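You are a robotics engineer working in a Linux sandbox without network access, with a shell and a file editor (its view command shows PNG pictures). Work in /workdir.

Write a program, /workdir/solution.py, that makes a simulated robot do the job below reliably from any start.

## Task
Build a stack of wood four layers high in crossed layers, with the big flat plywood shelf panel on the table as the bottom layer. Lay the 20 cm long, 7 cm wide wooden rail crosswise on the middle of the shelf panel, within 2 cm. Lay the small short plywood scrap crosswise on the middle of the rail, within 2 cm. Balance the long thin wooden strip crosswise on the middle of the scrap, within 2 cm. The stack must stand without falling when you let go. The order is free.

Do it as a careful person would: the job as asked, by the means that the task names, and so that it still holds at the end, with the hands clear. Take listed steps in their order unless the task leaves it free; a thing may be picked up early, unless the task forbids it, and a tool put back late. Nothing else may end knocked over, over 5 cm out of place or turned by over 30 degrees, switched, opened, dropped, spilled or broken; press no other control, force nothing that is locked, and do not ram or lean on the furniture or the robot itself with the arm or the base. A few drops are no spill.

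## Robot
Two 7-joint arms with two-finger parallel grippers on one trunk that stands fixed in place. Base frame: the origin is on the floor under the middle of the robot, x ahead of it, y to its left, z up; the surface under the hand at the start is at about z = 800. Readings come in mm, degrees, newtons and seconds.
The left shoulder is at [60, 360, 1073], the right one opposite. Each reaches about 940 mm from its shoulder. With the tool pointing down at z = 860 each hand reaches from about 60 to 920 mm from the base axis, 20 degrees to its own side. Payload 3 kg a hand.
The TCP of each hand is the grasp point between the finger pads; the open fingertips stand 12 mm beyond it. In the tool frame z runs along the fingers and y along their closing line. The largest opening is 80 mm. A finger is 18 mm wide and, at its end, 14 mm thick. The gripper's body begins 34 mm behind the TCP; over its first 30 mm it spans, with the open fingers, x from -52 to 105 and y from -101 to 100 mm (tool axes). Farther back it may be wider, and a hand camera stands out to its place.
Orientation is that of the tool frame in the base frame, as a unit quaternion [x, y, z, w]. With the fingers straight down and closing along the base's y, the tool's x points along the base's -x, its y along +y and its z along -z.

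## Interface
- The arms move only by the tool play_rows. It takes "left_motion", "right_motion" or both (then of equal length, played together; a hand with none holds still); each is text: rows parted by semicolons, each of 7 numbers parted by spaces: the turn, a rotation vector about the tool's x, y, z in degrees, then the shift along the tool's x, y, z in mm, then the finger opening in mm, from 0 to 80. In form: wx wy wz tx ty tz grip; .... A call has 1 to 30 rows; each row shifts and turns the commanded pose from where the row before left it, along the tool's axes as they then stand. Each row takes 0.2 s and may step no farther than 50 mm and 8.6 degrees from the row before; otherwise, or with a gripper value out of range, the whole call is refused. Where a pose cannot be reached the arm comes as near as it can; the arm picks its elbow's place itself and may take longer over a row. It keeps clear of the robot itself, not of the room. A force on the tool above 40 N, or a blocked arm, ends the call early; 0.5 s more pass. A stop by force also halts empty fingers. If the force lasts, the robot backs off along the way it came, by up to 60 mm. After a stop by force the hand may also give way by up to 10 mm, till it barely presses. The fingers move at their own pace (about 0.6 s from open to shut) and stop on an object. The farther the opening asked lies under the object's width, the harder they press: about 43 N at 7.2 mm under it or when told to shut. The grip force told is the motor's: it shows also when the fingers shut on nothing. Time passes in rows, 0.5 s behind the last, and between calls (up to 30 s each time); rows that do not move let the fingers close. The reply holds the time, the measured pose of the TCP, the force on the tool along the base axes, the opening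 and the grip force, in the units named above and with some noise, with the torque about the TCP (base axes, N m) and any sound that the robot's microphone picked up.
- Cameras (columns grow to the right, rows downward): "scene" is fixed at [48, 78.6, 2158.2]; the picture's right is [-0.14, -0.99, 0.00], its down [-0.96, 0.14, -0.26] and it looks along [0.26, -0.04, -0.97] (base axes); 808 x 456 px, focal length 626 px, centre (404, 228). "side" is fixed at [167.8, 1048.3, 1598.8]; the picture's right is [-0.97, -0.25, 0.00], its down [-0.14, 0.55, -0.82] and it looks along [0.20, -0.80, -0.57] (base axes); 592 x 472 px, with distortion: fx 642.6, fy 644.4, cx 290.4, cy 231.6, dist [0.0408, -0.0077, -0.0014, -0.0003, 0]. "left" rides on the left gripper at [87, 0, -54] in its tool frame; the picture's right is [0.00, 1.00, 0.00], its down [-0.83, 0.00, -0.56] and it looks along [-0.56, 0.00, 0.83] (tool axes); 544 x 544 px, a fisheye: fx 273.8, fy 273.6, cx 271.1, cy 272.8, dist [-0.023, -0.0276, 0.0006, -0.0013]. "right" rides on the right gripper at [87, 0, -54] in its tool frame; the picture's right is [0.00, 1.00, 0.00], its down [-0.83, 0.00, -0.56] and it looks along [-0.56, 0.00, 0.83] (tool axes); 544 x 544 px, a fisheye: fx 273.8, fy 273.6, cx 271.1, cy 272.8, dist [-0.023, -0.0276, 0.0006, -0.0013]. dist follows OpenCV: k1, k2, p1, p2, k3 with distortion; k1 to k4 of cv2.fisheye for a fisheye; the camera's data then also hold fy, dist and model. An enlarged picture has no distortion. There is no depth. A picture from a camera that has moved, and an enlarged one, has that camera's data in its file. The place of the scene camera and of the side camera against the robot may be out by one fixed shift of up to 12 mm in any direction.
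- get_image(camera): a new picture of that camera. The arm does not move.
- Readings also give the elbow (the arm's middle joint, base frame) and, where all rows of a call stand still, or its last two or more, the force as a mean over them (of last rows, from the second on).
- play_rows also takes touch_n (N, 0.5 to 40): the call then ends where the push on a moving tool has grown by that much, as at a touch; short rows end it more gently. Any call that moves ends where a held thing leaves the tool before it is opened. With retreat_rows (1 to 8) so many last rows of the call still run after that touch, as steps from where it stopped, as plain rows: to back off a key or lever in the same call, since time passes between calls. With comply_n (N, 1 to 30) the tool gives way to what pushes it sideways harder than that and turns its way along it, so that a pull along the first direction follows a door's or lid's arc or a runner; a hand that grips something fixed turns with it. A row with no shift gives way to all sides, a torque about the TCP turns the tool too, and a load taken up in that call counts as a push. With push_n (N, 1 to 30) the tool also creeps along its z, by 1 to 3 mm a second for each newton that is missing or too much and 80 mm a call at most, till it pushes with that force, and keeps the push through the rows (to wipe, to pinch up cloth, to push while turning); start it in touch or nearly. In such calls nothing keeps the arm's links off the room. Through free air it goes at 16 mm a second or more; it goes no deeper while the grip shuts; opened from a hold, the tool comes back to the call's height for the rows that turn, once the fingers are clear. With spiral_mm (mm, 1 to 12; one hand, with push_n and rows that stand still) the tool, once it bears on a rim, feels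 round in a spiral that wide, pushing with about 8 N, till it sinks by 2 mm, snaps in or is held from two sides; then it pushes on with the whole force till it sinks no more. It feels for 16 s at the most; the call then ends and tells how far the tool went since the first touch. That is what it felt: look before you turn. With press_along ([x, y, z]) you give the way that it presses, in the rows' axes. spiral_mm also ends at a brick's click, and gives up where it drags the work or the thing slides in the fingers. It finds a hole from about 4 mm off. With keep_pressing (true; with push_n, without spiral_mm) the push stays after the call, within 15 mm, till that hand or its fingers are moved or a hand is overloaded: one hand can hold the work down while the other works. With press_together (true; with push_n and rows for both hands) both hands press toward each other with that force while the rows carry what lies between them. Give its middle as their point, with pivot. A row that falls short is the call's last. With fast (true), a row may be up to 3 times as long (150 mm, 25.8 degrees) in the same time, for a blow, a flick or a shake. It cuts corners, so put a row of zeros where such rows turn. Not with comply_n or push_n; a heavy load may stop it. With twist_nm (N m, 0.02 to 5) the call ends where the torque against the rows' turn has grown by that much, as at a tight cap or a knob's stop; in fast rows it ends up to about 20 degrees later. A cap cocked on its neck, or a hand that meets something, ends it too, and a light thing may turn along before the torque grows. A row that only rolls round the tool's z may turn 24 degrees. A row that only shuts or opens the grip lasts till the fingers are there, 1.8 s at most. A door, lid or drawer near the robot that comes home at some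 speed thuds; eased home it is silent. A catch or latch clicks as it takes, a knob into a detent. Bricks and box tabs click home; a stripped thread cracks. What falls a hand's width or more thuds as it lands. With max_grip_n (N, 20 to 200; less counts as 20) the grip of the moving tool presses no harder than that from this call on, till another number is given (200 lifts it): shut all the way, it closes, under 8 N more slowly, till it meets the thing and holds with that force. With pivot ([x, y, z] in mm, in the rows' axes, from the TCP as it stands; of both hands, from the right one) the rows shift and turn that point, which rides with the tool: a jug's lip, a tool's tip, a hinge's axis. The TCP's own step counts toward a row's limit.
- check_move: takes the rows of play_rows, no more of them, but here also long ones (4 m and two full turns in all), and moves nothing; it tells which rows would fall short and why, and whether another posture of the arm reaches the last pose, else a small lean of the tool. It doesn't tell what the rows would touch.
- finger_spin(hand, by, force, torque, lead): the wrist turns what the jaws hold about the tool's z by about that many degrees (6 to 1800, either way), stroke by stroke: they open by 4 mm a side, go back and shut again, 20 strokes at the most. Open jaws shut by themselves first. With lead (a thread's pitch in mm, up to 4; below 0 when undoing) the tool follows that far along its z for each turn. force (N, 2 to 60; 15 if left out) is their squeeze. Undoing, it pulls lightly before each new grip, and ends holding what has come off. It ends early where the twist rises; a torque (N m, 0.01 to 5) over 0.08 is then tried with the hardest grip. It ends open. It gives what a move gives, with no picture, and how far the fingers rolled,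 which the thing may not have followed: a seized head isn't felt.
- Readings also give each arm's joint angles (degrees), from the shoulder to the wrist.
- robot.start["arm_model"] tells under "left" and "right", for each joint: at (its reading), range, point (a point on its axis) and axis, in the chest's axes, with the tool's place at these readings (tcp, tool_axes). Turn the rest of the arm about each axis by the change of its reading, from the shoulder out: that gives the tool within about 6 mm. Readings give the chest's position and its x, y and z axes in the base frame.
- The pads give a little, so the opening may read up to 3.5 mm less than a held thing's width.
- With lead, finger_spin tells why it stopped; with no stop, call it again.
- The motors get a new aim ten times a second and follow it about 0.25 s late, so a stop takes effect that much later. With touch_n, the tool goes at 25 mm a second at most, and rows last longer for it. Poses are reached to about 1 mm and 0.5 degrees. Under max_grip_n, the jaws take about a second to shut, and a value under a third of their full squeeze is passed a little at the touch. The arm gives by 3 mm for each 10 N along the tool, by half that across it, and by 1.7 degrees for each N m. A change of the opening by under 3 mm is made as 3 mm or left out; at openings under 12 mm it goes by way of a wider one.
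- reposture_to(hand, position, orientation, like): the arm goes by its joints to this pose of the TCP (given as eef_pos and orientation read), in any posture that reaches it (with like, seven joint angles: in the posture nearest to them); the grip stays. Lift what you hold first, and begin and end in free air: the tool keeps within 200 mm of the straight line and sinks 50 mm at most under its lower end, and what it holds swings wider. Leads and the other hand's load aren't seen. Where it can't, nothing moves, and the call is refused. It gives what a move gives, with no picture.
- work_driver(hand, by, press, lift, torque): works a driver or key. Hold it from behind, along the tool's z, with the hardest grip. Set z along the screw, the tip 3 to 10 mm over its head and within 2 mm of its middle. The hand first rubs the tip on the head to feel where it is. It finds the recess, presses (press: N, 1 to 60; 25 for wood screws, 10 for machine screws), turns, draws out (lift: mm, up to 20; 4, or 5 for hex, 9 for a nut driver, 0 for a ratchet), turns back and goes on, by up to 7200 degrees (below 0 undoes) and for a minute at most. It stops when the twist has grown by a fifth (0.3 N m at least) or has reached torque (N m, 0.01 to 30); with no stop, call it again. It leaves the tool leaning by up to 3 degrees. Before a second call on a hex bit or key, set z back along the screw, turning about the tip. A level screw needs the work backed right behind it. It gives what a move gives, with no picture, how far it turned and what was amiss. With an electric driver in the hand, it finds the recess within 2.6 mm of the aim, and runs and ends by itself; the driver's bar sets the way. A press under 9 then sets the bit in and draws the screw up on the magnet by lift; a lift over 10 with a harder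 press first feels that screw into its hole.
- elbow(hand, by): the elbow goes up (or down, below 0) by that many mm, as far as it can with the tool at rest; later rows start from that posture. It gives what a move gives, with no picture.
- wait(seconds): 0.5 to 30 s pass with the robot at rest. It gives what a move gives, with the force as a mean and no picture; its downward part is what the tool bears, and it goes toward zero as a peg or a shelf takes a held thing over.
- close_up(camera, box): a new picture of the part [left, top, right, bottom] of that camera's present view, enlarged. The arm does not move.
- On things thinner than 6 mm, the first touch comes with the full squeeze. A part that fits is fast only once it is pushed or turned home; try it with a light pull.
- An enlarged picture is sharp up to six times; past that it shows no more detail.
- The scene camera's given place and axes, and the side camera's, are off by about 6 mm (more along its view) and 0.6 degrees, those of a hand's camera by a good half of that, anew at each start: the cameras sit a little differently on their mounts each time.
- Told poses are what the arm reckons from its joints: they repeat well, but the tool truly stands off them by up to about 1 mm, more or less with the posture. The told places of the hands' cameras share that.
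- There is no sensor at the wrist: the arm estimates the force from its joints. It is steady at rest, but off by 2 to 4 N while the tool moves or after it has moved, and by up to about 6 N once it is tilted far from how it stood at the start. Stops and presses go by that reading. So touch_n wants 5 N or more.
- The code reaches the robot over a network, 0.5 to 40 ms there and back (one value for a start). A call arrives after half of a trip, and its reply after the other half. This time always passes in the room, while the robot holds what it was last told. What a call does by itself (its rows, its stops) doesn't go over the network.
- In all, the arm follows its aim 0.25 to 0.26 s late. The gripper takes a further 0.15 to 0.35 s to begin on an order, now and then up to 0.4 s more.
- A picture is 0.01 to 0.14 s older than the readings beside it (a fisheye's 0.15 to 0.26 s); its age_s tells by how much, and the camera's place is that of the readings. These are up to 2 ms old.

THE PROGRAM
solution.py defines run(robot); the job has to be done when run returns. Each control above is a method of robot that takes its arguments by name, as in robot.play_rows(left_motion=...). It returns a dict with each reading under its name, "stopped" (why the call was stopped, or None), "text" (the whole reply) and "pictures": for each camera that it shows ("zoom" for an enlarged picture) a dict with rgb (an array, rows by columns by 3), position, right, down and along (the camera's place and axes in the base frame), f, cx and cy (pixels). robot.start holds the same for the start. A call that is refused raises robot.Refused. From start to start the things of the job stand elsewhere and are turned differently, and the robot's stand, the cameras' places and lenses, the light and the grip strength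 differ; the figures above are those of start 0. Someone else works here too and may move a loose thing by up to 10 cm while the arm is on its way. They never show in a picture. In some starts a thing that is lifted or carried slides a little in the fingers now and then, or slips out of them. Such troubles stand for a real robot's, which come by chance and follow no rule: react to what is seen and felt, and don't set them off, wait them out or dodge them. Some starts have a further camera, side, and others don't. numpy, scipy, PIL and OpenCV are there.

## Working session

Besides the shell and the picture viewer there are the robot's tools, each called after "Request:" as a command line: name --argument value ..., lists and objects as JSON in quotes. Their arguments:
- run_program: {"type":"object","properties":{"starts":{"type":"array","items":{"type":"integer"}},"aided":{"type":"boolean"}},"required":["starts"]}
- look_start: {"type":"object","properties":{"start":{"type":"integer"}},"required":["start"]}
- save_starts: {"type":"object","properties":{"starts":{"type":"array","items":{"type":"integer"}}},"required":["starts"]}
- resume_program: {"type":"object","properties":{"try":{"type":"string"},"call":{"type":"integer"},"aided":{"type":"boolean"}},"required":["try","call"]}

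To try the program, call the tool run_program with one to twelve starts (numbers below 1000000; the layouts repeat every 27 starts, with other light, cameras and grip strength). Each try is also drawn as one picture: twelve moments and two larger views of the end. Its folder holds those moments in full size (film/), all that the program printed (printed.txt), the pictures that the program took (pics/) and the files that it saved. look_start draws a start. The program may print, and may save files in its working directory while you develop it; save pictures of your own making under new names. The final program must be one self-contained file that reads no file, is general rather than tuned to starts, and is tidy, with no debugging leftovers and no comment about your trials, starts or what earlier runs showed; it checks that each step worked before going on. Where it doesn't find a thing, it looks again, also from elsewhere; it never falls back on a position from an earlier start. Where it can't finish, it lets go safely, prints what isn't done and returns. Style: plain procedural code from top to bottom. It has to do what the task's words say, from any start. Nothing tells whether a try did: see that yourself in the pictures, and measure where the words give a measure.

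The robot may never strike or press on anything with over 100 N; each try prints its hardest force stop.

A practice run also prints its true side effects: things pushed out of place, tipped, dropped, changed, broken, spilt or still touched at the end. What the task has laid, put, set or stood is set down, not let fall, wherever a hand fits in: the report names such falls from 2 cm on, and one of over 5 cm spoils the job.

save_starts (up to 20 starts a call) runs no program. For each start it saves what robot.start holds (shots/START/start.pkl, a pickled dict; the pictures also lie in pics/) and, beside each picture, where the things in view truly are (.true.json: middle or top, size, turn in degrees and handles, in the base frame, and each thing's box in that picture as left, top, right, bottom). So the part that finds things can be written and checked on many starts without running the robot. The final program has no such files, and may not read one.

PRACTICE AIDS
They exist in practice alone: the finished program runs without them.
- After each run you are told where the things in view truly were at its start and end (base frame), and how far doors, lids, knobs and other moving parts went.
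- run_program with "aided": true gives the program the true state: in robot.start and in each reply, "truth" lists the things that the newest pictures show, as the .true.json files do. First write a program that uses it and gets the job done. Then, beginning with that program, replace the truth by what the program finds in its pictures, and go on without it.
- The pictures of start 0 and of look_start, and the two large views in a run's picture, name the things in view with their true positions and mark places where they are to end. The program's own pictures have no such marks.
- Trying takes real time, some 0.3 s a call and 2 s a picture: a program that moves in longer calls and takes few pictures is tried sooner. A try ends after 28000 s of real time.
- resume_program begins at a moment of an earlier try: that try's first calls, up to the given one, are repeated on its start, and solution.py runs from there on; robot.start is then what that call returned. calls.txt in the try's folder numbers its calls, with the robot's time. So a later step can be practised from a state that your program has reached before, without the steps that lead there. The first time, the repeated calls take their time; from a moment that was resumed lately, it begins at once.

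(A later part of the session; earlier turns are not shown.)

```bash
cd /workdir; sed -n 800,1175p solution.py
```

```text
    while np.clip(0.15 * (room - 30), 4, 25) < abs(joints[2]) < last_roll - 2:
        idle = idle_motion(bot.robot.start["arm_model"]["left"], joints)
        like = joints - idle * np.clip(joints[2] / idle[2], -25, 25)
        with suppress(bot.robot.Refused):
            note(bot, bot.robot.reposture_to(hand="left", position=bot.reply["left_eef_pos"],
                                             orientation=bot.reply["left_orientation"], like=like.tolist()))
        joints, last_roll = np.array(bot.reply["left_joint angles"]), abs(joints[2])


def travel(bot, goal, gap, name=None, held=None):
    """Goes round the clutter to a hand pose, with the piece `name` at the pose `held` in the tool's axes."""
    load, width = (underside(name, held), SIZE[name][1]) if name else (np.empty((0, 3)), gap)
    path = plan_path(bot, bot.hand, goal, width, without(bot.poses, name), load)
    if path is None:
        return False
    for waypoint in path:
        room = forearm_room(bot, arm_posture(np.linspace(bot.hand, waypoint, 20))).min()
        # The elbow swings out as the hand moves; close to the clutter it is brought back up every little way.
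        stops = 1 + int(np.linalg.norm((waypoint - bot.hand) * [1, 1, 1, 3, 3, 3]) / max(2 * room, 120))
        for stop in np.linspace(bot.hand, waypoint, stops + 1)[1:]:
            lift_elbow(bot, room)
            if not move(bot, [stop], gap, 20 if name else 35):
                return False
    lift_elbow(bot, room)
    return np.linalg.norm(bot.hand[:3] - goal[:3]) < 10


def feel_down(bot, depth, gap):
    """Lowers the hand slowly. True if it met something within the depth."""
    return not move(bot, [raised(bot.hand, -depth)], gap, 1.5, touch_n=6)


def rise(bot, by, gap):
    return move(bot, [raised(bot.hand, by)], gap, 12)


# ---------------------------------------------------------------- looking

def snap(bot):
    """A view from the hand camera, once the arm has come to rest."""
    note(bot, bot.robot.wait(seconds=0.5))
    picture = bot.robot.get_image(camera="left")["pictures"]["left"]
    return make_view(picture, bot.hand[:3], hand_axes(bot.hand), bot.reply["left_finger_gap"])


def eye_poses(eyes, yaws, pitches):
    """Hand poses that put the camera at the eyes."""
    hands = np.column_stack([eyes, yaws, pitches, np.zeros(len(eyes))])
    hands[:, :3] -= hand_axes(hands) @ CAMERA_ON_TOOL
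    return hands


def station(bot, x, y, yaw):
    """Three views from high over a place, or from as near to it as the arm reaches; none if it cannot get there."""
    x, y = np.array([x, y]) + bool(bot.expected) * bot.random.uniform(-30, 30, 2)
    ways = lattice(np.arange(0, 0.8, 0.02), [0, -15])
    eyes = np.array([x, y, TABLE + 470]) + ways[:, :1] * (SHOULDER - [x, y, SHOULDER[2]])
    hands = eye_poses(eyes, np.full(len(ways), yaw), ways[:, 1])
    middle = hands[np.argmax(arm_posture(hands).reach < 670)]
    corners = [middle + np.append(29 * turn(UP, angle)[:, 0], [0, 0, 0]) for angle in (45, 165, 285)]
    views = [snap(bot) for corner in corners if travel(bot, corner, 0)]
    if len(views) < 3:
        return []
    blank_clutter(views[0], views[1:], bot.mount, bot.ceiling)
    return [views]


def slack_of(pose):
    return FLAT if is_flat(pose) else ANY_WAY


def confirm(bot, views, names):
    """Refits the named pieces to the views. Gives each one's likeness, and keeps the poses borne out."""
    marks = {}
    for name in names:
        others, (centre, axes) = without(bot.poses, name), bot.poses[name]
        found, slack = [], slack_of(bot.poses[name])
        for shift in (np.zeros(3), *(8 * SIDES), *(18 * SIDES)):
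            pose = fit(views, bot.mount, {name: (centre + axes @ shift, axes)}, others, slack)[0][name]
            mark = likeness(views, bot.mount, name, pose, others, bot.redness)
            found.append((mark - np.linalg.norm(pose[0] - centre) / 200, mark, pose))
            if mark > 0.85:
                break
        _, marks[name], pose = max(found, key=lambda entry: entry[0])
        if marks[name] > CONVINCING:
            bot.poses[name] = pose
    return marks


def rests(name, pose, poses):
    """Whether a piece could lie so: clear of the others, and borne by the bench or by them."""
    foot = underside(name, pose)
    if any(box_distance(foot + SIZE[name][2] / 2 * pose[1][:, 2], *other).min() < -3 for other in poses.items()):
        return False
    on_bench = abs(foot[:, 2].min() - TABLE) < 5
    on_piece = any(overlap(name, pose, *other) > 0 and box_distance(foot, *other).min() < 10 for other in poses.items())
    return on_bench or on_piece if is_flat(pose) else on_piece and foot[:, 2].min() > TABLE - 5


def candidates(bot, views, name, proposals, slack, bonus=0.0):
    """(likeness, pose) for each proposal that fits to a place where a piece could lie."""
    found, uncalibrated = [], not (bot.poses or bot.begun)
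    for proposal in proposals:
        fitted, mount = fit(views, bot.mount, {name: proposal}, bot.poses, slack, (10, 6, 4, 3), uncalibrated)
        pose = fitted[name]
        if rests(name, pose, bot.poses) and stereo_allows(views, mount, name, pose, bot.ceiling):
            found.append((likeness(views, mount, name, pose, bot.poses, bot.redness) + bonus, pose))
    return found


def search(bot, views, name, on_bench):
    """The likeliest pose of a piece, as (likeness, pose): where it was, on the bench, on another piece, or leaning."""
    found = [(0, None)] + candidates(bot, views, name, on_bench, FLAT)
    if name in bot.expected:
        found += candidates(bot, views, name, [bot.expected[name]], slack_of(bot.expected[name]), 0.1)
    supports = [(top_of(other, pose), pose[0], SIZE[other][0] + SIZE[name][0] + 60)
                for other, pose in bot.poses.items() if is_flat(pose) and name != "panel"]
    for sunk, slack, bonus in ((0, FLAT, 0), (9, ANY_WAY, -0.1)):
        for top, centre, span in supports:
            if max(mark for mark, _ in found) < 0.8 and top < bot.ceiling - 20:
                proposals = propose(views, bot.mount, top - sunk, centre, span)[name]
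                found += candidates(bot, views, name, proposals, slack, bonus)
    return max(found, key=lambda entry: entry[0])


def calibrate(bot, views):
    """Refits the pieces that lie flat, with the camera's mount until work has begun, and notes the wood's colour."""
    flat = {name: pose for name, pose in bot.poses.items() if is_flat(pose)}
    if flat:
        flat, bot.mount = fit(views, bot.mount, flat, bot.poses, FLAT, (6, 4, 3), not bot.begun)
        bot.poses.update(flat)
    if "panel" in bot.poses:
        bot.redness = panel_redness(views, bot.mount, bot.poses)


def find_pieces(bot, stations):
    """Keeps the poses that the stations' views bear out and searches for the other pieces. Names those in doubt."""
    views = [views[0] for views in stations]
    if not views:
        return LAYERS
    if not bot.begun:
        calibrate(bot, views)
    marks = confirm(bot, views, list(bot.poses))
    bot.poses = {name: pose for name, pose in bot.poses.items() if marks[name] > SURE}
    on_bench = propose(views, bot.mount, TABLE, count=8) if len(bot.poses) < len(LAYERS) else {}
    for name in LAYERS:
        if name not in bot.poses:
            marks[name], pose = search(bot, views, name, on_bench[name])
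            if marks[name] > CONVINCING:
                bot.poses[name] = pose
                calibrate(bot, views)
    return [name for name in LAYERS if marks[name] <= SURE]


def survey(bot):
    """Finds all the pieces and maps the clutter. False if a piece is nowhere to be seen."""
    bot.expected.update(bot.poses)
    bot.ceiling = max([TABLE + 20] + [top_of(*piece) for piece in bot.expected.items()]) + 30
    stations = station(bot, 330, 280, 0) + station(bot, 330, -60, 20)
    doubted = [] if bot.begun else find_pieces(bot, stations)
    x, y = max((pose[0][:2] for pose in bot.poses.values()), key=lambda xy: xy[0], default=(600, 250))
    x, y = (x + 150, max(y, 250)) if doubted else (x, y)
    stations += station(bot, x - 110, y - 50, 10) + station(bot, x, y + 120, -90)
    doubted = find_pieces(bot, stations)
    places = [(*bot.expected[name][0][:2], -45) for name in doubted if name in bot.expected]
    for place in places + [(750, 300, -90), (500, 450, -45), (250, 100, 0), (500, -100, 0)]:
        if not doubted or len(bot.poses) == len(LAYERS) and len(stations) > 5:
            break
        bot.ceiling += 10 * (len(bot.poses) < len(LAYERS))
        stations += station(bot, *place)
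        doubted = find_pieces(bot, stations)
    if len(bot.poses) < len(LAYERS):
        return False
    calibrate(bot, sum(stations, []))
    bot.clutter, bot.bench = map_room(stations, bot.mount, bot.poses)
    return True


def inspect(bot, point, names):
    """Looks at a place from its two sides. True if the named pieces lie about where they were thought to."""
    views = []
    for side in (-1, 1):
        ways = lattice(np.arange(-120, 61, 30), np.arange(-60, 121, 30), [0, 60, 130, 210], [0, -15])
        hands = eye_poses(point + [-100, 65 * side, 230] + ways[:, :3], np.zeros(len(ways)), ways[:, 3])
        cost = strain(bot, hands, 0, bot.poses, close=False) + np.linalg.norm(ways * [1, 1, 1, 2], axis=1) / 300
        if travel(bot, hands[cost.argmin()], 0):
            views.append(snap(bot))
    if not views:
        return False
    marks = confirm(bot, views, names)
    return marks[names[-1]] > SURE and min(marks.values()) > CONVINCING


# ---------------------------------------------------------------- handling the pieces

def approach(bot, name, goal, loose):
    """Hovers over the piece to be handled next till it is seen to lie still. Gives the plan, or None."""
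    looked_at, inspected = None, False
    for _ in range(6):
        plan = plan_step(bot, name, goal, bot.hand, loose)
        if plan is None:
            return None
        hover = raised(plan.hand, HOVER)
        near = np.linalg.norm((hover - bot.hand) * [1, 1, 1, 3, 3, 3]) < 60
        if not travel(bot, hover, plan.gap):
            return None
        if looked_at == plan.name and (near or inspected):
            return plan
        pose = bot.poses[plan.name]
        beside = [other for other in loose if overlap(other, bot.poses[other], plan.name, pose) > -60]
        inspected = confirm(bot, [snap(bot)], beside)[plan.name] < SURE
        if inspected and not inspect(bot, pose[0], [plan.name]):
            return None
        lay_still = np.linalg.norm(bot.poses[plan.name][0] - pose[0]) < 6
        looked_at = plan.name if lay_still or inspected else None
    return None


def slide(bot, plan):
    """Presses lightly on a piece's top and drags it along."""
    touched = move(bot, [raised(plan.hand, 8)], 0, 5, touch_n=7) and feel_down(bot, 14, 0)
    slid = touched and abs(bot.hand[2] - plan.hand[2]) < 6
    if slid:
        pressed = raised(bot.hand, -2)
        down = (-UP @ hand_axes(pressed)).tolist()
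        keep_touch = {} if is_flat(bot.poses[plan.name]) else {"push_n": 7, "press_along": down}
        slid = move(bot, [pressed, pressed + np.append(plan.shift, [0, 0, 0])], 0, 5, **keep_touch)
        bot.poses[plan.name] = slid_by(plan.name, bot.poses, plan.shift)
    rise(bot, plan.hand[2] + HOVER - bot.hand[2], 0)
    return slid and (confirm(bot, [snap(bot)], [plan.name])[plan.name] > SURE
                     or inspect(bot, bot.poses[plan.name][0], [plan.name]))


def holding(bot, name):
    return abs(bot.reply["left_finger_gap"] - SIZE[name][1]) < 5 and bot.reply["left_gripper_force"] > 10


def in_room(held, hand):
    return hand[:3] + hand_axes(hand) @ held[0], hand_axes(hand) @ held[1]


def in_hand(pose, hand):
    return (pose[0] - hand[:3]) @ hand_axes(hand), hand_axes(hand).T @ pose[1]


def take(bot, plan):
    """Grips a piece and lifts it. Gives its pose in the tool's axes, or None if the hand is empty."""
    name, pose = plan.name, bot.poses[plan.name]
    move(bot, [plan.hand + np.append(25 * pose[1][:, 2], [0, 0, 0]), plan.hand], plan.gap, 3, touch_n=7)
    if bot.hand[2] < plan.hand[2] + 4:
        grip(bot, 0)
    if not holding(bot, name) or bot.hand[2] > plan.hand[2] + 4:
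        grip(bot, plan.gap)
        rise(bot, HOVER, plan.gap)
        return None
    held = in_hand(pose, bot.hand)
    rise(bot, max(TABLE + CARRY_HEIGHT - underside(name, pose)[:, 2].min(), LAST_STEP), 0)
    return held


def laying_pose(hand, held, goal):
    """The hand pose, near the given one, that brings the held piece to the goal."""
    axes = [goal[1] @ turn(UP, flip) @ held[1].T for flip in (0, 180)]
    axes = max(axes, key=lambda a: np.trace(a.T @ hand_axes(hand)))
    return hand_pose(goal[0] - axes @ held[0], axes)


def let_go(bot, name):
    """Lowers a held piece till it rests on something and lifts the hand off. False if it had lost the piece."""
    laid = holding(bot, name) and feel_down(bot, bot.hand[2] - TABLE, 0) and holding(bot, name)
    grip(bot, opening(name))
    rise(bot, HOVER + 10, opening(name))
    return laid


def pose_in_fingers(bot, views, name, expected):
    """The pose of a held piece, slid along its length to where its end is seen; as expected if it is not seen."""
    centre, axes = expected
    for shift in sorted(np.arange(-30, 31, 1.5), key=abs):
        pose = (centre + shift * axes[:, 0], axes)
        if edge_support(views, bot.mount, name, pose, {})[0] > 0.9:
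            return pose
    return expected


def aim(bot, name, held, lay, support):
    """Looks at the held piece over its support. Gives the hand pose to lay it with, or None if the support has gone."""
    views = [snap(bot)]
    carried = pose_in_fingers(bot, views, name, in_room(held, bot.hand))
    others = {**without(bot.poses, support), name: carried}
    below = fit(views, bot.mount, {support: bot.poses[support]}, others, FLAT, (5, 3))[0][support]
    shares = edge_support(views, bot.mount, support, below, others)
    shares = shares[np.isfinite(shares)]
    if len(shares) and shares.mean() < 0.25 and support not in bot.rechecked:
        bot.rechecked.add(support)
        return None
    lay = laying_pose(lay, in_hand(carried, bot.hand), goal_of(name, bot.poses))
    return lay if strain(bot, lay[None], opening(name), without(bot.poses, name))[0] < BEARABLE else None


def carry(bot, plan, goal, support):
    """Takes a piece to its goal, on the support if it has one, and lays it there. False if that went amiss."""
    name = plan.name
    held = take(bot, plan)
    if held is None:
        return False
    there = holding(bot, name) and travel(bot, raised(plan.lay, LAST_STEP if support else CARRY_HEIGHT), 0, name, held)
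    if there and support and holding(bot, name):
        lay = aim(bot, name, held, plan.lay, support)
        there = lay is not None and move(bot, [raised(lay, LAST_STEP)], 0, 5)
    if not there and holding(bot, name):
        goal, lay = parking(bot, name, plan.hold[None])
        if goal is not None:
            travel(bot, raised(lay, CARRY_HEIGHT), 0, name, held)
    last_held = in_room(held, bot.hand)
    laid = let_go(bot, name)
    bot.poses[name] = goal if laid and goal else flat_pose(name, last_held[0], TABLE, heading(last_held))
    return there and laid and inspect(bot, goal[0], LAYERS[:LAYERS.index(name) + 1] if support else [name])


# ---------------------------------------------------------------- the job

def clear_the_view(bot):
    """Lifts both hands, and puts the right one away to its side."""
    right = read_hand(bot.reply, "right")
    move(bot, [raised(bot.hand, HIGH - bot.hand[2])], 0)
    move(bot, [raised(right, HIGH - right[2]), np.array([330, -620, HIGH, 0, 0, 0])], 0, side="right")


def build(bot):
    """Works until the stack is seen to stand. Gives the reason if it has to give up, else None."""
    known, setbacks = False, 0
    for _ in range(40):
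        if not known and not any(survey(bot) for _ in range(2)):
            return "could not find the " + " and the ".join(name for name in LAYERS if name not in bot.poses)
        loose = unstacked(bot.poses)
        if not loose:
            return None
        if setbacks > 10:
            break
        name, support = loose[0], LAYERS[-len(loose) - 1]
        goal, obstacle = goal_of(name, bot.poses), in_the_way(name, bot.poses)
        if obstacle:
            name, support, goal = obstacle, None, parking(bot, obstacle, holds_of(obstacle))[0]
        plan = approach(bot, name, goal, loose) if goal else None
        bot.begun = True
        if plan is None:
            known = False
        elif plan.shift is not None:
            known = slide(bot, plan)
        else:
            known = carry(bot, plan, goal, support)
        setbacks += not known
    return "too many attempts went amiss"


def run(robot):
    bot = SimpleNamespace(
        robot=robot, reply=robot.start, hand=read_hand(robot.start), random=np.random.default_rng(0),
        mount=np.zeros(6), redness=np.nan,                            # what is learnt about the camera
        poses={}, expected={},                                        # the pieces now, and before the survey
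        ceiling=None, clutter=np.full((2, 2, 2), 999.0), bench=None,  # the room, empty until it is mapped
        begun=False, rechecked=set())
    try:
        clear_the_view(bot)
        reason = build(bot)
    except robot.Refused as refusal:
        reason = f"a call was refused ({refusal})"
        for name in LAYERS[1:]:
            if holding(bot, name):
                let_go(bot, name)
    if reason:
        steps = [f"laying the {name}" for name in unstacked(bot.poses)] + ["checking the stack"]
        print(f"Not done: {', '.join(steps)}. Reason: {reason}.")
    else:
        print("The stack stands.")
```

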